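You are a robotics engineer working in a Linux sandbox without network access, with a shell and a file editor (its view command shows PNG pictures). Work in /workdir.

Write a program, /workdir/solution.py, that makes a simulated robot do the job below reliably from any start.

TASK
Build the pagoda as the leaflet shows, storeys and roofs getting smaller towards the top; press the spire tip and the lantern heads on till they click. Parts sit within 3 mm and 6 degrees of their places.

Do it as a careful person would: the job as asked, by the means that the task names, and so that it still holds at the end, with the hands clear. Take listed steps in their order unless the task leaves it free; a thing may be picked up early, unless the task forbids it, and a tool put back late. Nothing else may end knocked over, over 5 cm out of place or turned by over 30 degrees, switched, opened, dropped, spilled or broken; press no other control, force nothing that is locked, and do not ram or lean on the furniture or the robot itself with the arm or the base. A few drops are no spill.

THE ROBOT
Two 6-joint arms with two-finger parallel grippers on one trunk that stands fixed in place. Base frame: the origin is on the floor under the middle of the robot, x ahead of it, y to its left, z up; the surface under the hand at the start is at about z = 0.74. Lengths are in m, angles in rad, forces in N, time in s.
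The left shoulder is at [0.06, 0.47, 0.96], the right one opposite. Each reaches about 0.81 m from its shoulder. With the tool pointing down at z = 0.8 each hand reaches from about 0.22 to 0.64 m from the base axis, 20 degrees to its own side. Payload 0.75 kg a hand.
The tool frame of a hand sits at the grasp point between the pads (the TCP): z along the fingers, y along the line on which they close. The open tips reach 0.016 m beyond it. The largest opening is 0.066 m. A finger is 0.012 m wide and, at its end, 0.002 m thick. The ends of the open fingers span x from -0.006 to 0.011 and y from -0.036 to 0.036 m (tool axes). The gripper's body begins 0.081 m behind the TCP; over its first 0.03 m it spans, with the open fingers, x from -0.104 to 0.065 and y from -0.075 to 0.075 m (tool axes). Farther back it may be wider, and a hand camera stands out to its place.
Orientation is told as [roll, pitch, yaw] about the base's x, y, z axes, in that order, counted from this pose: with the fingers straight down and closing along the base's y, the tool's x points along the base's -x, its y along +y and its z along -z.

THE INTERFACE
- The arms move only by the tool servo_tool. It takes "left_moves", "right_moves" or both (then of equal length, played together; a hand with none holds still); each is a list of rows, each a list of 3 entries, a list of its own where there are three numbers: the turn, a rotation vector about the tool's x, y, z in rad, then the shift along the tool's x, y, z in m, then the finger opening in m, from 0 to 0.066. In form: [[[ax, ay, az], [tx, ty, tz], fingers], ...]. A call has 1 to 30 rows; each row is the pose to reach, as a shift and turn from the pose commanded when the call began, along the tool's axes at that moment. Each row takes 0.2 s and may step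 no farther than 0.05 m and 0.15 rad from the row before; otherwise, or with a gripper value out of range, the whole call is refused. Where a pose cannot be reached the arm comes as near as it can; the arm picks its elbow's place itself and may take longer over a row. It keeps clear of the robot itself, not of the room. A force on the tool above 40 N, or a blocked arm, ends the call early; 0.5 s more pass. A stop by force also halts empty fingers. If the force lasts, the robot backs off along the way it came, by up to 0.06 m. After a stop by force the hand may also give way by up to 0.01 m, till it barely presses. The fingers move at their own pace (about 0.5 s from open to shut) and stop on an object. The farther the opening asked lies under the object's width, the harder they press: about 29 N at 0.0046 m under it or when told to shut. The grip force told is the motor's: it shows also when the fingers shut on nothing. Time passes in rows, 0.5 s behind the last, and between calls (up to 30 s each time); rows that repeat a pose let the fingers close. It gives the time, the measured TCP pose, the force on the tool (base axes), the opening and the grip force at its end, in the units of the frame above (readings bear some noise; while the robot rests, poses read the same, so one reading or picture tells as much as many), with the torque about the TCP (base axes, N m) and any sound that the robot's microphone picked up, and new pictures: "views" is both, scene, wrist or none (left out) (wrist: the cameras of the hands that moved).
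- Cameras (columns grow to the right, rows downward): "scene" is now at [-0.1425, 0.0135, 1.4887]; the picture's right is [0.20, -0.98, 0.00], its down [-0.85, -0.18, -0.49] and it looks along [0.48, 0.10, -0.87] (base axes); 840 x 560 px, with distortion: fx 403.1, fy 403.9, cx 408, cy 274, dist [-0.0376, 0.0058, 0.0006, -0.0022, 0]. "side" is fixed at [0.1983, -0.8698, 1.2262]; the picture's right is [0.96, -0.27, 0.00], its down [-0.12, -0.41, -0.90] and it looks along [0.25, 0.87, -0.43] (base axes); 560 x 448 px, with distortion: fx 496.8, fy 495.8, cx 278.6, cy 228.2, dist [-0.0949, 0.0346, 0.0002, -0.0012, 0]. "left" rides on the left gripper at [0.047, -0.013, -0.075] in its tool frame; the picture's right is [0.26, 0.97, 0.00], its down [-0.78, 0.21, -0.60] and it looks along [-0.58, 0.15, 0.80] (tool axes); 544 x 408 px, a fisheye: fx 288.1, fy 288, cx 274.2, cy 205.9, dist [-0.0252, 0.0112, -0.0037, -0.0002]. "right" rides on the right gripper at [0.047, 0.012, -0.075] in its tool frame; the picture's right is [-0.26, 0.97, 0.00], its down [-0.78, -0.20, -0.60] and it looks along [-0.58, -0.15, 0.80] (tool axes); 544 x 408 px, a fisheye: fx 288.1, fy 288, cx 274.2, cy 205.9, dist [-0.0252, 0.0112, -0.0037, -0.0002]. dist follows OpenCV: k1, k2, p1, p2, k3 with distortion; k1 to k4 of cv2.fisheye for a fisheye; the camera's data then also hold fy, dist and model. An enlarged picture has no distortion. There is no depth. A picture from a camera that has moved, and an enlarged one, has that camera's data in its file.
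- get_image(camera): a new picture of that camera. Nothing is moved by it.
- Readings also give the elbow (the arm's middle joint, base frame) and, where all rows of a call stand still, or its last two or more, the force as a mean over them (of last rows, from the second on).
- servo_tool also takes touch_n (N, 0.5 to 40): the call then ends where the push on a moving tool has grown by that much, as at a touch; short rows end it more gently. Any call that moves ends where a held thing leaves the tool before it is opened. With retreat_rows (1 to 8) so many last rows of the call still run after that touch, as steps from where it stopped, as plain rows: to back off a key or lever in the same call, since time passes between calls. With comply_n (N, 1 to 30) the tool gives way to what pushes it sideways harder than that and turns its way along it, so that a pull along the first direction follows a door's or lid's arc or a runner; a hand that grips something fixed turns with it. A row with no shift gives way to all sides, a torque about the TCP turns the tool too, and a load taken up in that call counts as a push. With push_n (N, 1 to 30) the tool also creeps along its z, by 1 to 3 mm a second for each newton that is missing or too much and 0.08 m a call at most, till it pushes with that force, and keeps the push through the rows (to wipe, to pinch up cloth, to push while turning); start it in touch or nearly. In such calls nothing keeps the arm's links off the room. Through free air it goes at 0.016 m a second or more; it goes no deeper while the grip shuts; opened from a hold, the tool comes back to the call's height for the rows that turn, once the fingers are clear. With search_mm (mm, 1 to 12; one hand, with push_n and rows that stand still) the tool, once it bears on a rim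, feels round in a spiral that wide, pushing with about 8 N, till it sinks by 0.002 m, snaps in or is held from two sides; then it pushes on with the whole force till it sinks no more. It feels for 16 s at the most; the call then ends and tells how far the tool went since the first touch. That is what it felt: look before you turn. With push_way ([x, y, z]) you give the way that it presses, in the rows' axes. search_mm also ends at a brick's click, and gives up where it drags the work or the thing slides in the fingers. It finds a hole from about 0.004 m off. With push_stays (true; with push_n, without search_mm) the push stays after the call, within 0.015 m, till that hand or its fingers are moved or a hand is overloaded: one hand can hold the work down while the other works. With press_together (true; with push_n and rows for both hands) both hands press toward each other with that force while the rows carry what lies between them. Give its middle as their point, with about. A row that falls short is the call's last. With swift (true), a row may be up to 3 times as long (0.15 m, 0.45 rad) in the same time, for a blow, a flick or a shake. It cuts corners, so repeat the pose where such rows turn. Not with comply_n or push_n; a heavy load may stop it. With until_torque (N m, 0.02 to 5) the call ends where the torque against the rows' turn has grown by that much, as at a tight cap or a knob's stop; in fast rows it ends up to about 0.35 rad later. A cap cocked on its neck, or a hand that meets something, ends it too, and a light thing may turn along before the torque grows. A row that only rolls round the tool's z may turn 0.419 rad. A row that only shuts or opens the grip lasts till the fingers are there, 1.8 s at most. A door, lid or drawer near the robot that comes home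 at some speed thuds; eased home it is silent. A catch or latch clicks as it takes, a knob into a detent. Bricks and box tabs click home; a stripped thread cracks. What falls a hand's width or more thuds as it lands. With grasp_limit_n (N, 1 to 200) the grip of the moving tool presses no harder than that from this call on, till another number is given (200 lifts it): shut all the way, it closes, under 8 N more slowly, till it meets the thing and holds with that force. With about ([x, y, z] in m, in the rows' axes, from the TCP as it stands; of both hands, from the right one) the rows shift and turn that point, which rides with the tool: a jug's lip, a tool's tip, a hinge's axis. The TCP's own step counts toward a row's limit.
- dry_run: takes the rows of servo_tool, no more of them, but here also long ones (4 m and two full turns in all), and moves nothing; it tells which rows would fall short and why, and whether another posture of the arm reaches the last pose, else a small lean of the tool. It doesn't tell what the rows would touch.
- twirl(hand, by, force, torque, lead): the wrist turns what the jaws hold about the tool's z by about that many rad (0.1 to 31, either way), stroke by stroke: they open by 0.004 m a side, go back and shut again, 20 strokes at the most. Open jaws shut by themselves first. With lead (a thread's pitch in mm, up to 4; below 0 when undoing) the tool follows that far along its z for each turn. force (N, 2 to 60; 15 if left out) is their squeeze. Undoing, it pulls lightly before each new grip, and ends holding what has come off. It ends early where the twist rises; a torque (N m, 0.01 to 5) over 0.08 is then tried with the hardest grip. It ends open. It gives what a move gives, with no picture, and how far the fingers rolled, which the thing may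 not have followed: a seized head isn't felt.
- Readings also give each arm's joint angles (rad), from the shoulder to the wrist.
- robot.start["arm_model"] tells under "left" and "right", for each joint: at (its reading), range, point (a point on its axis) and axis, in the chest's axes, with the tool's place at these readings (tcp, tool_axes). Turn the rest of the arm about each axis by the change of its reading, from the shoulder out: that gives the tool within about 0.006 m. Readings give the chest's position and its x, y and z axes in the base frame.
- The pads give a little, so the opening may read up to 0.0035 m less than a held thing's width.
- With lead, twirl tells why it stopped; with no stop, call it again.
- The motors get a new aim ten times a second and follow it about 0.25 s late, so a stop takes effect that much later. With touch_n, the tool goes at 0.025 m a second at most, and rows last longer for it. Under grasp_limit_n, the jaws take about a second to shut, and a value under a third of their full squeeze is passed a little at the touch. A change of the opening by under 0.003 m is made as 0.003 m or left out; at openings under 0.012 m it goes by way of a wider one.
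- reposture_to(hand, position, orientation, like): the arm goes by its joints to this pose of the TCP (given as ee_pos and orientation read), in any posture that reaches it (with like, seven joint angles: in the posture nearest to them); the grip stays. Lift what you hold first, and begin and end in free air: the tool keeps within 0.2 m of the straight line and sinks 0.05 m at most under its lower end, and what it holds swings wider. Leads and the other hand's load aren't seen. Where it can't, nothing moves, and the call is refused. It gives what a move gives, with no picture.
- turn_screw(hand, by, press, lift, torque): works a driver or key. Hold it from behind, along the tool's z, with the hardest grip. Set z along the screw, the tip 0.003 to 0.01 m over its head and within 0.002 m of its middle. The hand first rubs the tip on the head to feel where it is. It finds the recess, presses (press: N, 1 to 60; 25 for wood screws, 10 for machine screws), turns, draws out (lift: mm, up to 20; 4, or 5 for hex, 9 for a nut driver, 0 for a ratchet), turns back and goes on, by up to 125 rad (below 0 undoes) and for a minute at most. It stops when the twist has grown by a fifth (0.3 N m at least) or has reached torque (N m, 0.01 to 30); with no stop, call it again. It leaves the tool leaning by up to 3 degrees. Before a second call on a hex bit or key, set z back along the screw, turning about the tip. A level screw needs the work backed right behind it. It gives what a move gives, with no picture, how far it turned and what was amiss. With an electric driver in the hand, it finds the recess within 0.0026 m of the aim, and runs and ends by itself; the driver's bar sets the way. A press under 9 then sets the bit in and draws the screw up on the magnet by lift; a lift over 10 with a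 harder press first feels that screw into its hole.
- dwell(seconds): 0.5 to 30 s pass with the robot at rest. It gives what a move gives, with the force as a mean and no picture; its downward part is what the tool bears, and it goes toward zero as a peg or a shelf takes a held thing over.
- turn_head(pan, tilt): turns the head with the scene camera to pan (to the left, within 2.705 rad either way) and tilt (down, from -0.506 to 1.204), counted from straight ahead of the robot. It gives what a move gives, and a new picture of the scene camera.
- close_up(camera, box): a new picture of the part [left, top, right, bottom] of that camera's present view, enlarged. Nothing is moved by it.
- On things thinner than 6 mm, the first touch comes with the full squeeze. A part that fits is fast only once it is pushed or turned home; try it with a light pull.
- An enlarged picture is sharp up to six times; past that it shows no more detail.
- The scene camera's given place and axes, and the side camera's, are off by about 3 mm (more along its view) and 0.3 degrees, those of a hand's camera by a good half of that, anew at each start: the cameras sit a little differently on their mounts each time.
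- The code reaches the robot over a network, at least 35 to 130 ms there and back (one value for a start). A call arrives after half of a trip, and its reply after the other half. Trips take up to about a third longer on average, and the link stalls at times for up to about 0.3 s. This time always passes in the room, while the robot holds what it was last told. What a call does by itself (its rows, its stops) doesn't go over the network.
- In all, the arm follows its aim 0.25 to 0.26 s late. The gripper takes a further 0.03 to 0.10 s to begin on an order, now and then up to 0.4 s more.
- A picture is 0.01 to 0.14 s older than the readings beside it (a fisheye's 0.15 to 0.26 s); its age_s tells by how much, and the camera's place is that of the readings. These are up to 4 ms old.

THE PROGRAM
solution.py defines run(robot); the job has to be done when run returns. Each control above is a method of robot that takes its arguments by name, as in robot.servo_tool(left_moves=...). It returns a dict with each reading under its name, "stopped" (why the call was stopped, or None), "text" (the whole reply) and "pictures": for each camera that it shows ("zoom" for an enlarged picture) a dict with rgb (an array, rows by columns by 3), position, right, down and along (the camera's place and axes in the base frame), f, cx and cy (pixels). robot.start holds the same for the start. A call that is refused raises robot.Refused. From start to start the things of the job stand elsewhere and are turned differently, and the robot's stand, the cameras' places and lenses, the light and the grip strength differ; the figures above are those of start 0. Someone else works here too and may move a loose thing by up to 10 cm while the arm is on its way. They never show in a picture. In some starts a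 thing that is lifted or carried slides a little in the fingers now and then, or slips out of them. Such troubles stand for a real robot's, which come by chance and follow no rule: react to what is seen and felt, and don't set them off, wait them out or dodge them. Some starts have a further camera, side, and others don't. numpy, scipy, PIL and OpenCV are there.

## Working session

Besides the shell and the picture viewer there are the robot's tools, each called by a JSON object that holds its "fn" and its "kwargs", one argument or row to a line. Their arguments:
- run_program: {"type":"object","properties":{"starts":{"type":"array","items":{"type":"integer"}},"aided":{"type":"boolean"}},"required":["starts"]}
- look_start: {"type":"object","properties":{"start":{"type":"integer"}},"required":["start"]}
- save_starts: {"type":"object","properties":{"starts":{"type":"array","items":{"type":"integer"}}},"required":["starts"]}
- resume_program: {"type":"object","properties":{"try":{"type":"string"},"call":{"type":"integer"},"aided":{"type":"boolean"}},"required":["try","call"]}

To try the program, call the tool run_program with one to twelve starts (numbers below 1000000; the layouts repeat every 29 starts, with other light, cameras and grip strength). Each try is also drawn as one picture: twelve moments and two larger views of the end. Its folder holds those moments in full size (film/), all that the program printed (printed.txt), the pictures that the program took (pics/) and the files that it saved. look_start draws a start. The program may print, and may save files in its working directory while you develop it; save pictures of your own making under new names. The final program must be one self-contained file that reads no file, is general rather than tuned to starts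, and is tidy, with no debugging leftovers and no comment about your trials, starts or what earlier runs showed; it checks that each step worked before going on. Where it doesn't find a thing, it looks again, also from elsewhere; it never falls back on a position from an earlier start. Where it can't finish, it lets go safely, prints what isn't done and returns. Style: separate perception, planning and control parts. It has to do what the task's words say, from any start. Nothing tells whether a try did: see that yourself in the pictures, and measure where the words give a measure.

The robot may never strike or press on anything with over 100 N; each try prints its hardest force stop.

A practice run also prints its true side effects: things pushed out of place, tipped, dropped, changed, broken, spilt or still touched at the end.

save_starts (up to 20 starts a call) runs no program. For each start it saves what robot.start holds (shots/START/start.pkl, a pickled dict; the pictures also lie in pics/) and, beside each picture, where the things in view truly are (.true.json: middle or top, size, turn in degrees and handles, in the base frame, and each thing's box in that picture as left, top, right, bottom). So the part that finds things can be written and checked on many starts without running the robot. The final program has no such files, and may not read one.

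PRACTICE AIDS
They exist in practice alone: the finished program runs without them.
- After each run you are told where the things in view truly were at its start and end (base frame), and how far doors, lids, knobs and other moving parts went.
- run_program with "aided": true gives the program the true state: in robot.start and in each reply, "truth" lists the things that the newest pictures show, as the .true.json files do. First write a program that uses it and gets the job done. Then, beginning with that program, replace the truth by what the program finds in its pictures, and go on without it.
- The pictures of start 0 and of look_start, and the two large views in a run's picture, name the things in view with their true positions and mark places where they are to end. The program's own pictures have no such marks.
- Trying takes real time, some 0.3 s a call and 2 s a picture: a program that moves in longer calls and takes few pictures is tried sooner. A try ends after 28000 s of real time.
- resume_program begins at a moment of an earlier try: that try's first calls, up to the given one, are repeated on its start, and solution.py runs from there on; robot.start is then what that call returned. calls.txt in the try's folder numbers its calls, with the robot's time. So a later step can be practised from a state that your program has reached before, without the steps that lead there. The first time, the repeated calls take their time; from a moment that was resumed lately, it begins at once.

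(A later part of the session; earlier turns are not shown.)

```bash
cd /workdir && cat src/s4_planning.py
```

```text
# ======================================================================================================
# Planning
# ======================================================================================================

HOVER = 0.035
TIGHT, FAR = 0.0006, 0.03  # the least gap to work at, and the widest that matters
HOP_COST, MOST_CHECKS = 3.0, 300
EDGE, EDGE_LEAN = np.array([-2.9, 0, 9.5]) * MM, 70.5 * DEG  # on the fingers' long edges, which are level at this lean
TOWER_FOOT = np.array([0, 25, 30])
SKEWS = np.array([0, 10, -10, 20, -20, 30, -30, 45, -45, 60, -60]) * DEG
SPARE = np.array([0.2, 0.05, 0.2, 0.2, 0.2, 0.2])
PARKED = {side: inverse(side, shift(0.1, 0.78 * sign, 1.1) @ spin(2, 1.45 * sign) @ TOOL_DOWN)
          for side, sign in zip(SIDES, (1, -1))}
FOREARM_BALLS = np.array([[0, 0, z, 0.045] for z in np.linspace(0, FOREARM, 6)])
ROBOT_BODY = Shape().solid(*[rectangle(500, 1300, z, x=-66) for z in (0, 842)])
for shoulder in SHOULDER.values():
    ROBOT_BODY.solid(*[rectangle(205, 205, z, y=shoulder[1] / MM, x=shoulder[0] / MM) for z in (835, 1000)])


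@dataclass
class Step:
    """A step of the leaflet. The part engages `depth` above its seat on the support, and ends over `below`.

    Above that it comes in from the base's front, by `slant` for each unit of height.
    """
    part: str
    support: str
    seat: np.ndarray
    depth: float
    clicks: bool
    below: str
    slant: float


def leaflet_steps():
    def step(part, support, x, y, z, depth, clicks=False, below=None, slant=0.0):
        return Step(part, support, np.array([x, y, z]) * MM, depth * MM, clicks, below or support, slant)

    steps = [step("stairs", "base", 0, -30.5, 6, 8, slant=0.6)]
    steps += [step(f"post {n}", "base", x, -68, 6, 8) for n, x in ((1, -62), (2, 62))]
    steps += [step(f"head {n}", f"post {n}", 0, 0, 30, 9, True) for n in (1, 2)]
    for n in range(1, 6):
        steps.append(step(f"storey {n}", f"roof {n - 1}", 0, 0, 22, 10) if n > 1 else
                     step("storey 1", "base", *TOWER_FOOT, 10))
        steps.append(step(f"roof {n}", f"storey {n}", 0, 0, 16, 8))
    steps.append(step("spire", "roof 5", 0, 0, 22, 16))
    for n in (1, 2, 3):
        steps.append(step(f"ring {n}", "spire", 0, 0, 4 + 12 * n, 58 - 12 * n, below=steps[-1].part))
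    return steps + [step("tip", "spire", 0, 0, 52, 10, True, "ring 3")]


def raised(pose, height):
    return shift(z=height) @ pose


def backed(tools, distances):
    moved = tools.copy()
    moved[..., 3] -= tools[..., 2] * distances[:, None]
    return moved


def standoff(kind, grips):
    """How far the tool has to draw back from a grip to be clear of the part."""
    return np.maximum(HOVER, 0.03 - apply(invert(grips), kind.shape.corners)[..., 2].min(-1))


def levelled(kind, pose):
    """A round part that lies, turned about its own axis so that its y axis is level."""
    if kind.folds < ROUND or abs(pose[2, 2]) > 0.9:
        return pose
    return pose @ spin(2, np.arctan2(pose[2, 1], pose[2, 0]))


def seat_pose(world, step):
    """Where a part is to end: upright on its support, and as square to the base as the play allows."""
    support, base = world.pose(step.support), world.pose("base")
    seat = shift(*support[:3, 3] - base[:3, 3]) @ base @ shift(*step.seat)
    if kind_of(step.part).folds < 4 or kind_of(step.part).folds == ROUND:
        return seat
    yaw = np.arctan2(*(base[:3, :2].T @ support[:3, 0])[::-1])
    return seat @ spin(2, yaw - np.clip((yaw + np.pi / 4) % (np.pi / 2) - np.pi / 4, -0.6 * DEG, 0.6 * DEG))


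def mouth(world, step):
    """The point where a part first engages with its support."""
    return spot(world.pose(step.support), step.seat + step.depth * UP)


def lean_offset(world, step):
    """How far aside of its seat a part engages, as its support leans."""
    return (mouth(world, step) - seat_pose(world, step)[:3, 3])[:2]


def plumb_offset(world, step):
    """How far aside of its seat a storey or roof is aimed, so that the play of the joints doesn't add up."""
    way = 1.5 * (spot(world.pose("base"), TOWER_FOOT * MM) - seat_pose(world, step)[:3, 3])[:2]
    return way * min(1.0, 1.2 * MM / (norm(way) + 1e-9)) * (kind_of(step.part).folds == 4)


def posture_cost(side, tools):
    """How awkward tool poses are for an arm; infinite where it can't take them."""
    q = inverse(side, tools)
    bend, lean = q[..., 2] - CRANK, np.arccos(np.clip(-tools[..., 2, 2], -1, 1))
    sight = np.arccos(np.clip(0.47 * tools[..., 2, 0] - 0.88 * tools[..., 2, 2], -1, 1))
    cost = ((lean / 0.7) ** 2 + (tools[..., 2, 1] / 0.15) ** 2 + (sight / 1.2) ** 4 + (0.5 / (bend + 1e-6)) ** 3
            + (q[..., 1] / 1.1) ** 12 + (q[..., 3] / 1.5) ** 2 + (0.35 / (q[..., 4] + 1e-6)) ** 2
            + (q[..., 5] / 2.7) ** 10)
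    possible = (bend > 0.3) & (q[..., 4] > 0.25) & ((q > JOINT_LOW + SPARE) & (q < JOINT_HIGH - SPARE)).all(-1)
    return np.where(possible, cost, np.inf)


def gaps(world, side, q, probes, skip=(), extra=()):
    """For each posture, how far the arm keeps from the table and from each thing, the latter counted up to FAR."""
    frames = links(side, q)
    centres = np.concatenate([apply(frames[-1], probes[:, :3]), apply(frames[2], FOREARM_BALLS[:, :3])], 1)
    radii = np.broadcast_to(np.r_[probes[:, 3], FOREARM_BALLS[:, 3]], centres.shape[:2])
    found = [(centres[..., 2] - TABLE - radii).min(1)]
    things = [(kind_of(name).shape, world.pose(name)) for name in world.things if name not in skip]
    low, high = (centres - radii[..., None]).min(0), (centres + radii[..., None]).max(0)
    for shape, pose in [*things, *extra, (ROBOT_BODY, np.eye(4))]:
        corners = apply(pose, shape.corners)
        close = np.maximum(corners.min(0) - high, low - corners.max(0)).max(-1) < FAR
        points, radius = centres[:, close], radii[:, close]
        gap = np.maximum(corners.min(0) - points, points - corners.max(0)).max(-1) - radius
        near = gap < FAR
        gap[near] = np.maximum(gap[near], shape.distance(apply(invert(pose), points[near])) - radius[near])
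        found.append(gap.min(1, initial=FAR))
    return np.array(found).T


def cramp_cost(gap):
    """The cost of working at these gaps; infinite where the hand would touch something."""
    return np.where(gap > TIGHT, (2 * MM / np.maximum(gap, TIGHT)) ** 2, np.inf).sum(-1)


def carried_probes(world, side, opening):
    """Balls in the tool's axes that cover the hand and what it holds."""
    probes, name = hand_probes(opening), world.held(side)
    if name is None:
        return probes
    shape = kind_of(name).shape
    points = shape.outline(np.array([1.0, 0, 0]))[0]
    points = apply(world.belief.local[name], points[::1 + len(points) // 60])
    return np.vstack([probes, np.c_[points, np.full(len(points), MM)]])


def way_out(world, side):
    """Tool poses that lift a part just taken, and on the way draw it out from under what overhangs it."""
    tool, probes = world.pose(f"{side} hand"), carried_probes(world, side, world.opening[side])

    def cost(corners):
        tools = np.array([shift(*place) @ tool for place in np.vstack(np.linspace(corners[:-1], corners[1:], 13))])
        gap = gaps(world, side, inverse(side, tools), probes, [world.held(side)])
        return np.nan_to_num((np.minimum(gap[0], 3 * MM) - gap).max(), nan=1) + 0.03 * norm(corners[-1][:2])

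    ways = [[0 * UP, HOVER * UP]]
    if cost(ways[0]) > 2 * MM:
        for rise, far, turn in itertools.product((4, 12, 20), (10, 20, 35, 50), spin(2, np.arange(12) * np.pi / 6)):
            aside = far * MM * turn[:3, 0]
            ways.append([0 * UP, rise * MM * UP, rise * MM * UP + aside, HOVER * UP + aside])
    return [shift(*corner) @ tool for corner in min(ways, key=cost)[1:]]


def densify(side, postures, stride, turn):
    """Adds postures in between, so that the tool's steps stay under a stride and a turn."""
    dense = [postures[0]]
    for a, b in zip(postures, postures[1:]):
        tools = forward(side, np.linspace(a, b, 9))
        steps = invert(tools[:-1]) @ tools[1:]
        angle = np.arccos(np.clip((np.trace(steps, axis1=1, axis2=2) - 2) / 2, -1, 1))
        count = np.ceil(8 * max(norm(steps[:, :3, 3], axis=1).max() / stride, angle.max() / turn, 1e-3))
        dense += list(np.linspace(a, b, int(count) + 1)[1:])
    return np.array(dense)


def transit(world, side, goal, opening):
    """Joint angles along a short way to the goal that keeps clear of everything; None if there is no such way."""
    start, chance = world.joints(side), np.random.default_rng(0)
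    probes, skip = carried_probes(world, side, max(opening, world.opening[side])), [world.held(side)]

    def lifted(q, height):
        tool, via = forward(side, q), q.copy()
        via[:3] = inverse(side, raised(tool, max(0.0, height - tool[2, 3])))[:3]
        via[2] = max(via[2], CRANK + 0.3)
        via[4] = np.clip(q[4] + q[1] + q[2] - via[1] - via[2], 0.3, 2.0)
        return via

    options = [[start, goal]]
    for height in np.arange(0.82, 1.2, 0.04):
        first, last = lifted(start, height), lifted(goal, height)
        options += [[start, first, goal], [start, last, goal], [start, first, last, goal]]
        for _ in range(12):
            middle = (first + last) / 2 + chance.normal(size=6) * [0.25, 0.3, 0.35, 0, 0.3, 0]
            options.append([start, first, np.clip(middle, [-2, -1.2, 0.5, -3, 0.3, -3], JOINT_HIGH - 0.2), last, goal])
    lengths = [norm(np.diff(option, axis=0) * [5, 5, 3, 1, 1, 0.3], axis=1).sum() + 0.1 * len(option)
               for option in options]
    best = -np.inf, None
    for index in np.argsort(lengths):
        path = densify(side, options[index], 0.012, 0.1)
        gap = gaps(world, side, path, probes, skip)
        gone = np.r_[0, np.cumsum(norm(np.diff(forward(side, path)[:, :3, 3], axis=0), axis=1))][:, None]
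        wanted = np.minimum(gap[0] + 0.25 * gone, gap[-1] + 0.25 * (gone[-1] - gone)) - 2 * MM
        spare = (gap - np.minimum(wanted, np.r_[0.07, np.full(gap.shape[1] - 1, 0.025)])).min()
        if spare > best[0] and (gap > np.minimum(np.minimum(gap[0], gap[-1]) - 2 * MM, 2 * MM)).all():
            best = spare, np.array(options[index])
        if spare >= 0:
            break
    return best[1]


def free_places(world, name, vacated):
    """Footings on the table and the trays with room for the part, where both arms come nearest."""
    cell, origin = 0.002, world.table[0]
    free = np.zeros(((world.table[1] - origin) / cell).astype(int)[::-1], np.uint8)
    free[8:-8, 8:-8] = 1
    for other in world.things - {vacated} - {world.held(side) for side in SIDES}:
        for piece in kind_of(other).shape.pieces[other.endswith("tray"):]:
            cells = (apply(world.pose(other), piece)[:, :2] - origin) / cell
            cv2.fillConvexPoly(free, cv2.convexHull(cells.round().astype(np.int32)), 0)
    room = cv2.distanceTransform(free, cv2.DIST_L2, 5) * cell - 0.9 * kind_of(name).shape.radius
    rows, columns = np.nonzero(room > 0.008)
    places = origin + cell * np.c_[columns, rows]
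    merit = 2 * np.minimum(room[rows, columns], 0.03) - np.max([norm(places - at[:2], axis=1)
                                                                for at in SHOULDER.values()], 0)
    found = np.array(peaks(places, merit, 0.035, 40)).reshape(-1, 2)
    return np.array([shift(*place, z) for place, z in zip(found, world.floor(found))])


@dataclass
class Hold:
    """A hand at a part: the part's pose, the tool's pose in the part's axes, and the opening to come and go with."""
    side: str
    pose: np.ndarray
    grip: np.ndarray
    opening: float

    def resembles(self, side, tools):
        off = tools - self.pose @ self.grip
        return (side == self.side) & (norm(off[:, :3, 3], axis=1) < 0.015) & (norm(off[:, :3, :3], axis=(1, 2)) < 0.5)


class Route:
    """The easiest way to bring a part to its seat: in one go, or putting it down on the way to change the grip.

    The states are the seat, the part's present pose and poses on the floor. Their costs for each hand and grip
    are first judged by the arm's posture alone; those on the best way are then checked for room, until all are.
    A route aside ends anywhere on the floor. With a skew, the part is taken as if it were turned by that much.
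    A wary route takes a part with the fingers wide, and doesn't trust a grip that it finds.
    """

    def __init__(self, world, step, aside=False, wary=False, skew=0.0):
        name = self.name = step.part
        self.world, self.step, self.kind, self.aside, self.skew = world, step, kind_of(name), aside, skew
        holder = next((side for side in SIDES if world.held(side) == name), None)
        self.grips, self.extras = self.kind.grips, (24, 17, 11, 6) if skew or wary else (11, 6)
        if holder:
            self.grips = np.vstack([self.grips, [invert(world.belief.local[name])]])
        self.local = self.kind.turns @ self.grips[:, None]
        centre = spot(world.pose(name), self.kind.shape.centre)
        here = shift(*centre) @ spin(2, skew) @ shift(*-centre) @ levelled(self.kind, world.pose(name))
        self.poses = np.array([here if aside else seat_pose(world, step), here])
        self.lifts, self.care = {0: step.depth + 0.02}, {0: 2.5 if step.clicks else 1.0}
        self.costs = np.vstack([self.posture_costs(pose[None], self.lifts.get(k, HOVER)).min(-1) * self.care.get(k, 1)
                                for k, pose in enumerate(self.poses)])
        self.holds, self.takeable, self.fall = {}, np.ones(self.costs.shape, bool), 0.006 * self.kind.slender
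        if holder:
            self.costs[0, :, -1] += 100 * wary
            self.costs[1] = np.inf
            self.costs[1, SIDES.index(holder), -1], self.holds[1] = 0, None
        self.cost, self.legs = self.solve()
        if self.cost > 2 * HOP_COST and self.can_take():
            self.add_stations()
            self.cost, self.legs = self.solve()

    def can_take(self):
        return np.isfinite(self.costs[1]).any()

    def posture_costs(self, poses, lift):
        """Costs by pose, hand, grip and turn, for poses that differ only along the floor."""
        attitude = poses[0] @ self.local
        usable = (attitude[..., 2, 2] < 0.1) & (abs(attitude[..., 2, 1]) < 0.45)
        tools = poses[:, None] @ self.local[usable]
        clear = backed(tools, standoff(self.kind, self.local[usable]))
        costs = np.full((len(poses), 2) + usable.shape, np.inf, np.float32)
        for hand, side in enumerate(SIDES):
            costs[:, hand, usable] = np.max([posture_cost(side, each)
                                             for each in (tools, clear, raised(tools, lift))], 0)
        return costs

    def add_stations(self):
        """Adds poses on the floor. A slender part may be let go just above it, from a grip that couldn't take it."""
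        footings = free_places(self.world, self.name, None if self.aside else self.name)
        probes = hand_probes(self.kind.width)
        for rest in self.kind.rests[self.kind.slender:2] if len(footings) else ():
            poses = (footings[:, None] @ self.kind.headings(rest) @ rest).reshape(-1, 4, 4)
            fall = np.maximum(0, TIGHT - (apply(rest @ self.local, probes[:, :3])[..., 2] - probes[:, 3]).min(2).max(1))
            costs = self.posture_costs(poses, HOVER).min(-1) + 1.5 * (rest[2, 2] < 0.99) + (fall / 0.002) ** 2
            self.poses = np.vstack([self.poses, poses])
            self.costs = np.vstack([self.costs, np.where(fall <= self.fall, costs, np.inf)])
            self.takeable = np.vstack([self.takeable, np.broadcast_to(fall == 0, costs.shape)])

    def room_cost(self, state, side, grips, opening):
        """How cramped a hand is as it comes to a state, grips and lifts; more where a like hold has failed."""
        world, tools = self.world, self.poses[state] @ grips
        itself = self.kind.shape, world.pose(self.name) if state == 1 else self.poses[state]

        def cramp(poses, width=opening, extra=(itself,)):
            return cramp_cost(gaps(world, side, inverse(side, poses), hand_probes(width), [self.name], extra))

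        lifted = cramp(raised(tools, self.lifts.get(state, HOVER) / 2))
        cost = np.max([cramp(backed(tools, standoff(self.kind, grips))), cramp(raised(tools, self.fall * (state > 1))),
                       np.minimum(lifted, 12) if state == 1 else lifted], 0)
        if state == 0 and self.kind.knob:
            cost += cramp(tools, self.kind.width, ())
        return cost + sum(2 * hold.resembles(side, tools) for hold in world.failed_holds)

    def check(self, state):
        """Adds the cost of cramped room to a state, and keeps the best turn and opening for each grip."""
        pose, lift = self.poses[state], self.lifts.get(state, HOVER)
        postures = self.posture_costs(pose[None], lift)[0] * self.care.get(state, 1)
        openings = [min(self.kind.width + extra * MM, 0.066) for extra in self.extras]
        costs = np.stack([postures] * len(openings), -1)
        for (hand, side), (k, opening) in itertools.product(enumerate(SIDES), enumerate(openings)):
            usable = postures[hand] < 12 * self.care.get(state, 1)
            costs[hand, ~usable, k] = np.inf
            if usable.any():
                costs[hand, usable, k] += self.room_cost(state, side, self.local[usable], opening)
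        costs = costs.reshape(2, len(self.grips), -1)
        self.costs[state] += costs.min(-1) - np.nan_to_num(postures.min(-1), posinf=0)
        self.holds[state] = [[Hold(side, pose, self.local[grip, best // len(openings)], openings[best % len(openings)])
                              for grip, best in enumerate(costs[hand].argmin(-1))] for hand, side in enumerate(SIDES)]

    def solve(self):
        """The total cost, and the legs as (state from, state to, hand, grip)."""
        while True:
            puts = self.costs.reshape(len(self.costs), -1)
            takes = np.where(self.takeable, self.costs, np.inf).reshape(puts.shape)
            ends = np.arange(len(puts)) > 1 if self.aside else np.arange(len(puts)) == 0
            ahead = [np.where(ends, 0, np.inf)]
            for _ in range(1 if self.aside else 3):
                ahead.append(np.where(ends, 0, (takes + (puts + ahead[-1][:, None]).min(0)).min(1) + HOP_COST))
                total, ahead[-1][1] = ahead[-1][1], np.inf
            if np.isinf(total):
                return total, []
            legs, state = [], 1
            for rest in ahead[-2::-1]:
                if not ends[state]:
                    target, grip = np.unravel_index((takes[state] + puts + rest[:, None]).argmin(), puts.shape)
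                    legs.append((state, target, *divmod(grip, len(self.grips))))
                    state = target
            unchecked = {state for leg in legs for state in leg[:2]} - set(self.holds)
            if not unchecked:
                return total, legs
            for state in unchecked:
                self.check(state)
            if len(self.holds) > MOST_CHECKS:
                self.costs[~np.isin(range(len(puts)), list(self.holds))] = np.inf

    def first_leg(self):
        """How to take the part (None if it is held), how to put it down, and whether that is on its seat."""
        source, target, hand, grip = self.legs[0]
        return self.holds[source] and self.holds[source][hand][grip], self.holds[target][hand][grip], target == 0


def plan(world, steps, step, wary):
    """The route for a step's part or, if another part is in its way, the route aside for that one; else None."""
    name, shape, seat = step.part, kind_of(step.part).shape, seat_pose(world, step)

    def distance(other, pose):
        return shape.distance(apply(invert(pose) @ world.pose(other.part), kind_of(other.part).shape.points)).min()

    def nearness(other):
        return min(distance(other, seat), distance(other, world.pose(name)))

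    def first_route(wanted, **options):
        for skew in SKEWS if world.loose(wanted.part) else SKEWS[:1]:
            route = Route(world, wanted, skew=skew, **options)
            if route.can_take():
                return route if route.legs else None
        return None

    loose = sorted((other for other in steps if other is not step and world.loose(other.part)), key=nearness)
    near = [other for other in loose if nearness(other) < 0.12]
    for count in range(len(near) + 1):
        if all(distance(other, seat) > 2 * MM for other in near[count:]):
            with world.without(other.part for other in near[:count]):
                route = first_route(step, wary=wary)
            if route and count:
                return first_route(near[count - 1] if world.loose(name) else step, aside=True)
            if route:
                return route
    return None


def righted_pose(world, step):
    """The pose of a part that leans on its pin, once it is turned upright there."""
    pose = world.pose(step.part)
    axis = np.cross(pose[:3, 2], UP)
    turn = twist(np.r_[0, 0, 0, axis * np.arccos(min(pose[2, 2], 1)) / (norm(axis) + 1e-9)])
    return shift(*mouth(world, step) - PIN_INSIDE * UP) @ turn @ shift(*-pose[:3, 3]) @ pose


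def righting_hold(world, step):
    """How to take a part that leans on its pin, the fingers closing along its lean; None if no hand can."""
    kind, pose, found = kind_of(step.part), world.pose(step.part), [(np.inf, None)]
    turns = spin(2, np.arctan2(pose[2, 1], pose[2, 0]) + np.array([[90], [-90]]) * DEG)
    local, opening = (turns @ kind.grips).reshape(-1, 4, 4), kind.width + 0.011
    for side in SIDES:
        costs = sum(posture_cost(side, tools)
                    + cramp_cost(gaps(world, side, inverse(side, tools), hand_probes(opening), [step.part]))
                    for tools in (pose @ local @ shift(z=-HOVER), pose @ local, righted_pose(world, step) @ local))
        found += [(cost, Hold(side, pose, grip, opening)) for cost, grip in zip(costs, local)]
    return min(found, key=lambda entry: entry[0])[1]


def pressing_pose(world, step):
    """The upright pose that has its knob where the part has it."""
    knob = kind_of(step.part).knob * MM * UP
    return shift(*spot(world.pose(step.part), knob) - knob)


def pressing_holds(world, step):
    """Ways to set the fingers' edges on both sides of a part's knob, the best first.

    The part may slide away under edges that aren't level, and is set straight only along the line on which they close.
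    Where there is room for a hand on its side, the fingers' long edges press; elsewhere their tips.
    """
    kind, pose, opening, found = kind_of(step.part), pressing_pose(world, step), 0.02, []
    aside = (pose - seat_pose(world, step))[:3, 3] * [1, 1, 0]
    edges = kind.turns @ spin(1, EDGE_LEAN) @ TOOL_DOWN @ shift(*-EDGE)
    tips = (spin(1, np.arange(-35, 16, 5)[:, None] * DEG) @ TOOL_DOWN @ kind.turns).reshape(-1, 4, 4)
    local = shift(z=(kind.knob + 1) * MM) @ np.vstack([edges, tips @ shift(*-FINGERTIPS)])
    handicap = np.r_[np.zeros(len(edges)), 8 + (tips[:, 2, 0] / 0.25) ** 2]
    for side in SIDES:
        turned = spin(2, np.arctan2(*(pose[:2, 3] - SHOULDER[side][:2])[::-1])) @ local
        tools = pose @ turned
        costs = (handicap + np.maximum(posture_cost(side, tools), posture_cost(side, raised(tools, 0.02)))
                 + (norm(np.cross(tools[:, :3, 1], aside), axis=1) / (2 * MM)) ** 2
                 + cramp_cost(gaps(world, side, inverse(side, tools), hand_probes(opening), [step.part])))
        found += [(cost, Hold(side, pose, grip, opening)) for cost, grip in zip(costs, turned) if np.isfinite(cost)]
    return [hold for _, hold in sorted(found, key=lambda entry: entry[0])]


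def lookouts(world, around):
    """Hands and tool poses for looking over the table from above, the nearest to a place first."""
    found = []
    for place in itertools.product(*[np.arange(low + 0.07, high, 0.17) for low, high in world.table.T]):
        options = []
        for side in SIDES:
            heading = shift(*place, TABLE) @ spin(2, np.arctan2(*(place - SHOULDER[side][:2])[::-1]))
            tools = (heading @ spin(2, np.array([[0], [np.pi / 2], [-np.pi / 2]])) @ spin(1, np.arange(-4, 3) * 0.2)
                     @ shift(z=0.14) @ TOOL_DOWN).reshape(-1, 4, 4)
            clear = gaps(world, side, inverse(side, tools), hand_probes(0.066)).min(1) > 0.02
            options += [(cost, side, tool) for cost, tool in zip(posture_cost(side, tools[clear]), tools[clear])]
        cost, side, tool = min(options, key=lambda entry: entry[0], default=(np.inf, None, None))
        if np.isfinite(cost):
            found.append((norm(place - around[:2]), side, tool))
    return [entry[1:] for entry in sorted(found, key=lambda entry: entry[0])]


def viewpoint(world, view, tool, step):
    """A tool pose near this one from which the load hides little of what it is to go on, least of all a pin's end."""
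    side = view.camera
    tools = np.array([tool] + [shift(far * np.cos(angle), far * np.sin(angle), rise) @ tool
                               for far in (0.025, 0.05, 0.08, 0.11) for rise in (0, 0.03)
                               for angle in np.arange(8) * np.pi / 4])
    gap = gaps(world, side, inverse(side, tools), carried_probes(world, side, world.opening[side]),
               [world.held(side)]).min(1)
    tools = tools[(np.isfinite(posture_cost(side, tools)) & (gap > 0.012)) | (np.arange(len(tools)) == 0)]
    merits = []
    for candidate in tools:
        with world.imagining(side, candidate):
            below, support = world.outline(view, step.below), world.outline(view, step.support)
        end = (norm(support.points - step.seat - step.depth * UP, axis=1) < 4 * MM).sum()
        merits.append(min(len(below) / below.total, 0.7) + 0.015 * end - 3 * norm((candidate - tool)[:3, 3]))
    return tools[np.argmax(merits)]
```

```bash
cd /workdir && cat src/s6_job.py
```

```text
# ======================================================================================================
# The job
# ======================================================================================================

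EVERYTHING = sum(SEARCH_ORDER, ())
MOST_FAILURES, MOST_TURNS = 9, 32
ENGAGED = 0.0073  # at this height above its seat, a part that clicks is past the chamfer of its pin
BUCKLING = 15 * DEG  # pressed at a greater lean, such a part levers its support out of the socket


def leeway(kind, across, upright):
    """How exactly a part is to be placed, along and about the base's axes."""
    return np.array([across * MM, across * MM, upright * MM, DEG, DEG, (4 if kind.folds == ROUND else 0.5) * DEG])


class Builder:
    """Works through the leaflet: finds each part, brings it to its seat, and checks that it sits."""

    def __init__(self, robot):
        self.rig = Rig(robot)
        self.world, self.arms, self.steps = self.rig.world, self.rig.arms, leaflet_steps()
        self.failures, self.turns = Counter(), Counter()
        self.tried, self.waiting = set(), {}
        self.unsure, self.regrip, self.skew = False, False, 0.0

    def build(self):
        self.attempt(self.begin)
        while self.next_step():
            while step := self.next_step():
                self.turns[step.part] += 1
                if not self.attempt(self.advance, step):
                    self.failures[step.part] += 1
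                    self.regrip = True
                if self.unsure or self.rig.thudded:
                    self.attempt(self.recover)
            self.attempt(self.recover)

    def attempt(self, action, *arguments):
        try:
            action(*arguments)
        except Trouble as trouble:
            print(f"Trouble: {trouble}.")
            self.unsure = True
            return False
        return True

    def next_step(self):
        """The first step that is neither done, nor given up, nor behind one that was."""
        blocked = set()
        for step in self.steps:
            if step.part not in self.world.seated:
                if (self.failures[step.part] < MOST_FAILURES and self.turns[step.part] < MOST_TURNS
                        and step.below not in blocked):
                    return step
                blocked.add(step.part)
        return None

    def finish(self):
        """Lets go of what is still held, clears the hands away and tells how the job stands."""
        for side in SIDES:
            self.attempt(self.let_go, side)
            self.attempt(self.park, side)
        undone = [step.part for step in self.steps if step.part not in self.world.seated]
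        print("Not done: " + ", ".join(undone) + "." if undone else "The pagoda is built.")

    # ---- Looking ----

    def begin(self):
        for side in SIDES:
            self.world.calibrate(self.rig.views[side])
            self.arms[side].relax()
            self.park(side)
        picture = self.rig.call("turn_head", pan=0.15, tilt=0.9)["pictures"]["scene"]
        self.world.belief.local["scene"] = given_pose(picture)
        self.rig.views["scene"] = View("scene", picture)
        self.world.find_table(self.rig.views["scene"])
        self.world.detect(self.rig.views["scene"], ["base", "leaflet"])
        self.survey()

    def park(self, side):
        """Takes an arm out of the way; one that holds a part waits over the place it took it from."""
        goal = self.waiting[side] if self.world.held(side) else PARKED[side]
        if abs(self.world.joints(side) - goal).max() > 0.15:
            self.arms[side].travel(goal)

    def survey(self):
        """Checks all things in an enlarged picture of the table, and searches for those that have gone."""
        world = self.world
        (near, right), (far, left) = world.table
        corners = np.array([[x, y, TABLE] for x in (near, min(far, near + 0.65)) for y in (right, left)])
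        view = self.rig.close_up("scene", corners, 3, 2)
        if "base" in world.things and not world.observe(view, "base", doubtful=True):
            world.relocate_base(view)
        for _ in range(6):
            gone = self.forget(world.update(view)[1])
            for step in self.steps:
                if step.part in self.tried - world.things and {"base", step.below} <= world.things:
                    pin = mouth(world, step) if step.clicks else None
                    if world.suppose(view, step.part, raised(seat_pose(world, step), 0.003), pin):
                        self.judge(step)
            if not gone:
                break
        world.detect(view, EVERYTHING)
        self.unsure = self.rig.thudded = False

    def forget(self, missing):
        """Drops the missing things from the world, but none that is held or bears another."""
        bearing = {name for step in self.steps if self.world.mounted(step.part) for name in (step.support, step.below)}
        gone = missing - bearing - {"base"} - {self.world.held(side) for side in SIDES}
        self.world.things -= gone
        self.world.seated -= gone
        return gone

    def recover(self):
        for side, arm in self.arms.items():
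            name = self.world.held(side)
            arm.relax()
            if name and not self.holds(side, name):
                self.give_up_hold(arm, name)
            self.park(side)
        self.survey()

    def give_up_hold(self, arm, name):
        """A part has slipped. If the fingers have caught some end of it, they set it back; else they rise from it."""
        try:
            if self.world.opening[arm.side] > 0.002:
                self.set_back(arm, name)
        finally:
            self.world.belief.attach(name, None)
            self.world.things.remove(name)
            self.skew = 0.0
        arm.line(raised(arm.tool, HOVER))

    def search(self, step):
        """Looks for a part from above with the hands' cameras, on its seat as well as on the table."""
        world, name = self.world, step.part
        around = world.pose(name if name in world.belief.slot else "scene")[:3, 3]
        for side, tool in lookouts(world, around)[:12]:
            self.park(SIDES[side == "left"])
            self.arms[side].grip = 0.066
            self.arms[side].travel(inverse(side, tool))
            view = self.rig.picture(side)
            world.update(view)
            world.detect(view, [name, "base"])
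            if {name, "base"} <= world.things:
                return
        world.mirages.clear()
        self.failures[name] += 2
        raise Trouble(f"the {name} can't be found")

    def look(self, side, *needed):
        """Looks with a hand's camera. A needed part that lies otherwise than believed is taken in as it lies."""
        world, view = self.world, self.rig.picture(side)
        seen, missing = world.update(view, doubtful=needed)
        self.unsure |= any(world.loose(name) and name not in FIXTURES for name in missing)
        for name in sorted(set(needed) - seen):
            if world.loose(name) and name != "base" and not world.reconsider(view, name):
                world.dismiss(name)
            raise Trouble(f"the {name} isn't as it was")

    def look_closely(self, side, name, below, pin=None):
        """An enlarged look at a small part and at what lies under it. On a pin, the part may lean far over."""
        world, kind = self.world, kind_of(name)
        if kind.shape.radius < 0.035:
            points = np.vstack([apply(raised(world.pose(name), -drop), kind.shape.corners) for drop in (0, below)])
            view = self.rig.close_up(side, points)
            world.update(view, doubtful={name} - world.seated)
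            if kind.knob and pin is not None:
                world.reconsider(view, name, pin)

    def holds(self, side, name):
        return -0.004 < self.world.opening[side] - kind_of(name).width < 0.002 + 0.04 * abs(self.skew)

    # ---- Handling ----

    def advance(self, step):
        """Does the next thing that brings a part nearer to its seat."""
        world, name = self.world, step.part
        self.rig.task = name
        for side in SIDES:
            if world.held(side) not in (None, name):
                return self.let_go(side)
        if not {name, "base"} <= world.things:
            return self.search(step)
        if name in self.tried and step.clicks and world.loose(name) and self.on_pin(step):
            world.belief.attach(name, "base")
        if world.mounted(name):
            askew = self.misfit(step)[2] > BUCKLING and name not in self.rig.clicked
            hold = righting_hold(world, step) if askew else None
            return self.straighten(step, hold) if hold else self.press_home(step)
        route = plan(world, self.steps, step, wary=self.failures[name] > 0 if world.loose(name) else self.regrip)
        if route:
            return self.follow(route)
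        if world.loose(name):
            world.dismiss(name)
            self.failures[name] += 1
            return self.search(step)
        for side in SIDES:
            self.let_go(side)
        raise Trouble(f"no grip brings the {name} to its seat")

    def follow(self, route):
        take, put, last = route.first_leg()
        self.park(SIDES[put.side == "left"])
        if last and not take:
            return self.mount(route.step, put)
        try:
            return self.pick(route.name, take, route.skew) if take else self.put_down(route.name, put)
        except Trouble:
            self.world.failed_holds.append(take or put)
            raise

    def pick(self, name, hold, skew):
        """Takes a part up. A skewed grip isn't good enough to mount with, nor one on a tumbled part that clicks."""
        world, arm, kind = self.world, self.arms[hold.side], kind_of(name)
        tumbled = all(abs(rest[2, 2] - world.pose(name)[2, 2]) > 0.3 for rest in kind.rests[:kind.usual])
        if self.take_hold(name, hold, skew):
            self.regrip = bool(skew or tumbled and kind.knob)
            way = way_out(world, arm.side)
            self.waiting[arm.side] = inverse(arm.side, way[-1])
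            arm.line(*way)
            if skew:
                world.belief.loosen(name, world.on_floor(name, 3, 3, 1, 2, 2, abs(skew) / DEG))
                self.look(arm.side, name)

    def take_hold(self, name, hold, skew=0.0):
        """Closes the fingers on a part, unless it turns out to lie otherwise. Tells whether it is held."""
        world, arm, kind = self.world, self.arms[hold.side], kind_of(name)
        grip = invert(world.pose(name)) @ hold.pose @ hold.grip

        def tool(back):
            return world.pose(name) @ grip @ shift(z=-back)

        back = standoff(kind, grip)
        arm.grip = hold.opening
        arm.travel(inverse(arm.side, tool(back)))
        for _ in range(3):
            self.look(arm.side, name)
            if self.failures[name] and world.reconsider(self.rig.views[arm.side], name):
                return False
            if norm(arm.error(tool(back), PINCH)[:3]) < 0.008:
                break
            arm.line(tool(back))
        above = back - 0.026
        arm.line(tool(above + 0.008))
        self.look(arm.side, name)
        arm.approach(tool(above), PINCH, tool(0)[:3, 2], leeway(kind, 1.0, 2.0))
        for _ in range(3):
            arm.step(arm.reading_for(tool(0)))
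            if (abs(arm.error(tool(0), PINCH)) < leeway(kind, 1.5, 1.2) * [1, 1, 1, 2, 2, 3]).all():
                break
        arm.relax()
        arm.fingers(*np.arange(hold.opening - 0.004, kind.width - 0.005, -0.004), 0, 0)
        self.skew = skew
        if not self.holds(arm.side, name):
            self.skew = 0.0
            arm.fingers(hold.opening)
            arm.line(tool(back))
            raise Trouble(f"the fingers didn't close on the {name}")
        world.grasp(arm.side, name, grip)
        self.rig.clicked.discard(name)
        self.waiting[arm.side] = inverse(arm.side, raised(arm.tool, HOVER))
        return True

    def release(self, arm, name, opening):
        grip, self.skew = invert(self.world.belief.local[name]), 0.0
        arm.relax()
        self.world.belief.attach(name, None)
        arm.fingers(*np.arange(self.world.opening[arm.side] + 0.001, opening, 0.004), opening)
        arm.line(arm.tool @ shift(z=-standoff(kind_of(name), grip)), stride=0.006)

    def let_go(self, side):
        """Sets a held part down on a free place or, failing that, where it was taken from."""
        arm, name = self.arms[side], self.world.held(side)
        for step in self.steps:
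            if step.part == name:
                route = Route(self.world, step, aside=True, wary=True)
                if not (route.legs and self.attempt(self.follow, route)) and self.world.held(side):
                    self.set_back(arm, name)

    def set_back(self, arm, name):
        self.park(arm.side)
        arm.lower(raised(arm.tool, -2 * HOVER), PINCH, TOUCH)
        self.release(arm, name, min(self.world.opening[arm.side] + 0.008, 0.066))

    def put_down(self, name, hold):
        world, arm = self.world, self.arms[hold.side]
        pose = hold.pose @ hold.grip @ world.belief.local[name]

        def tool(height):
            return raised(pose, height) @ invert(world.belief.local[name])

        arm.travel(inverse(arm.side, tool(HOVER)))
        if self.attempt(self.look, arm.side, name):
            arm.line(tool(0.007))
        arm.lower(tool(-0.008), PINCH, TOUCH)
        self.release(arm, name, hold.opening)
        world.rest_on_floor(name)
        self.unsure |= self.regrip
        self.look(arm.side, name)

    def mount(self, step, hold):
        """Sets the held part into or onto its seat and lets go."""
        world, arm, name, kind = self.world, self.arms[hold.side], step.part, kind_of(step.part)
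        turn, outward = hold.grip @ world.belief.local[name], -step.slant * world.pose("base")[:3, 1]

        def tool(height, aside=(0, 0)):
            way = np.r_[aside, height] + outward * max(0, height - step.depth - 0.002)
            return shift(*way) @ seat_pose(world, step) @ turn @ invert(world.belief.local[name])

        self.tried.add(name)
        self.loosen_pin(step)
        hover = step.depth + 0.02
        arm.travel(inverse(arm.side, viewpoint(world, self.rig.views[arm.side], tool(hover), step)))
        self.look(arm.side, name, step.below)
        self.look_closely(arm.side, step.support, 0)
        arm.line(tool(hover), tool(step.depth + 0.01))
        for attempt in range(8):
            self.look(arm.side, name)
            self.look_closely(arm.side, name, 0.02)
            if norm(arm.error(tool(0), PINCH)[3:]) > 20 * DEG:
                break
            foot, spiral = world.belief.local[name][:3, 3], np.array([np.cos(2.4 * attempt), np.sin(2.4 * attempt)])
            lean, plumb = lean_offset(world, step), plumb_offset(world, step)
            aside = lean + 0.4 * plumb + 0.45 * MM * np.sqrt(attempt) * spiral
            if attempt and step.clicks:
                # A part that may be on its pin stays low: lifted farther, it would pull its support out.
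                arm.step(arm.reading_for(tool(step.depth + 0.002, aside)))
            else:
                arm.approach(tool(step.depth + (0.0045 if step.clicks else 0.002), aside), foot,
                             -(UP + outward) / norm(UP + outward), leeway(kind, 0.4, 1))
            if step.clicks:
                inside = (arm.lower(tool(-0.004, aside), foot, 7, 0.003) < ENGAGED + 0.004
                          and self.push_on(arm, step, tool(MM, aside - lean)) > (0.85 - 0.035 * attempt) * PIN_INSIDE)
            elif inside := arm.lower(tool(step.depth - 0.0055, aside), foot, 7) < 0.0015:
                arm.lower(tool(0.0, aside - lean + 0.6 * plumb), foot, 7)
            if inside:
                self.release(arm, name, hold.opening)
                return self.check_seat(arm.side, step)
            arm.step(arm.reading_for(raised(arm.tool, 0.004 if step.clicks else 0.008)))
        arm.line(raised(arm.tool, 0.02))
        raise Trouble(f"the {name} doesn't go on")

    def push_on(self, arm, step, goal):
        """Pushes a held part onto its pin, harder if it hardly holds there. Tells how deep the pin is inside."""
        world, name = self.world, step.part
        for force in (SLIPPING, SLIPPING + 3, SLIPPING + 6):
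            self.attempt(arm.press, goal, world.belief.local[name][:3, 3], force)
            if name in self.rig.clicked:
                return step.depth
            world.belief.loosen(name, world.in_hand(name, 1, 0.2, 1, 1, 3, 1))
            self.look_closely(arm.side, name, 0.01, mouth(world, step))
            depth = spot(invert(world.pose(name)), mouth(world, step))[2]
            if not 0.5 < depth / PIN_INSIDE < 1.1 or self.misfit(step)[2] > BUCKLING / 2:
                break
        return depth

    def straighten(self, step, hold):
        """Takes a part that leans far over on its pin, turns it upright there and pushes it on anew."""
        world, arm, name = self.world, self.arms[hold.side], step.part

        def tool():
            return righted_pose(world, step) @ invert(world.belief.local[name])

        self.park(SIDES[hold.side == "left"])
        if self.take_hold(name, hold):
            arm.line(tool())
            self.loosen_pin(step)
            self.attempt(self.look, arm.side, name)
            self.look_closely(arm.side, name, 0.01, mouth(world, step))
            arm.line(tool())
            self.push_on(arm, step, raised(tool(), PIN_INSIDE + MM - step.depth))
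            self.release(arm, name, hold.opening)
            self.check_seat(arm.side, step)

    def check_seat(self, side, step):
        world, name = self.world, step.part
        world.belief.attach(name, "base")
        self.loosen_pin(step)
        if name in self.rig.clicked:
            world.belief.local[name] = invert(world.pose("base")) @ seat_pose(world, step)
        world.belief.loosen(name, spread(1, 1, 1 if name in self.rig.clicked else 2, 3, 3, 1))
        seen = world.update(self.rig.picture(side), doubtful=[name])[0]
        if name not in seen and not world.reconsider(self.rig.views[side], name):
            world.things.remove(name)
            raise Trouble(f"the {name} isn't on its seat")
        self.look_closely(side, name, 0, mouth(world, step))
        self.judge(step)
        if not world.mounted(name):
            raise Trouble(f"the {name} doesn't sit right")

    def misfit(self, step):
        """How far a part is aside of and above its seat, and by what angle it leans."""
        pose = invert(seat_pose(self.world, step)) @ self.world.pose(step.part)
        return norm(pose[:2, 3]), pose[2, 3], np.arccos(min(pose[2, 2], 1))

    def on_pin(self, step):
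        aside, height, tilt = self.misfit(step)
        return aside < 0.012 and -0.004 < height < step.depth + 0.001 and tilt < 45 * DEG

    def judge(self, step):
        """Takes a part as seated, as still to be pressed, or as one that has to be set in anew."""
        name, clicked, (aside, height, tilt) = step.part, step.part in self.rig.clicked, self.misfit(step)
        share = 0.75 if self.failures[name] < 2 else 1.0
        if (max(height / 0.004, tilt / (6 * DEG)) < share and aside < 0.003 * (share if step.clicks else 1)
                and (clicked or not step.clicks)):
            self.take_as_seated(step)
        elif not (step.clicks and self.on_pin(step)):
            self.world.belief.attach(name, None)

    def take_as_seated(self, step):
        seat, quantum = seat_pose(self.world, step), 2 * np.pi / kind_of(step.part).folds
        turn = invert(seat) @ self.world.pose(step.part)
        yaw = round(np.arctan2(turn[1, 0], turn[0, 0]) / quantum) * quantum
        self.world.seat(step.part, step.support, seat @ spin(2, yaw))

    def loosen_pin(self, step):
        """A post or the spire may have come to lean any way within its play, and all that sits on it goes along."""
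        for other in self.steps if kind_of(step.support).folds == ROUND else ():
            if other.part in self.world.seated and step.support in (other.part, other.support):
                self.take_as_seated(other)

    def press_home(self, step):
        """Takes the knob of a part on its pin between the fingers, which sets it straight, and presses on it."""
        world, name = self.world, step.part
        holds = pressing_holds(world, step)
        if not holds:
            raise Trouble(f"no hand can press on the {name}")
        hold = holds[self.failures[name] // 2 % len(holds)]
        arm = self.arms[hold.side]

        def tool(height):
            return raised(pressing_pose(world, step), height) @ hold.grip

        self.park(SIDES[hold.side == "left"])
        arm.grip = hold.opening
        arm.travel(inverse(arm.side, tool(0.022)))
        self.look(arm.side, name)
        self.look_closely(arm.side, name, 0.01, mouth(world, step))
        arm.line(tool(0.009))
        point = spot(invert(hold.grip), (kind_of(name).knob + 1) * MM * UP)
        arm.approach(tool(0), point, -UP, leeway(kind_of(name), 0.6, 1))
        arm.relax()
        arm.fingers(0.016, 0.011, 0.0065, 0.0065)
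        goal = shift(*seat_pose(world, step)[:3, 3] - 0.003 * UP) @ hold.grip
        along = np.cross(goal[:3, 1], UP)
        astray = (tool(0) - goal)[:3, 3] @ along
        self.attempt(arm.press, shift(*along * (astray - np.clip(astray, -MM, MM))) @ goal, point, HARDEST)
        arm.relax()
        arm.fingers(0.011, 0.015, hold.opening)
        arm.line(raised(arm.tool, 0.025), stride=0.006)
        self.check_seat(arm.side, step)
        if name not in world.seated:
            raise Trouble(f"the {name} " + ("leans" if name in self.rig.clicked else "didn't click"))


def run(robot):
    builder = Builder(robot)
    try:
        builder.build()
    finally:
        builder.finish()
```

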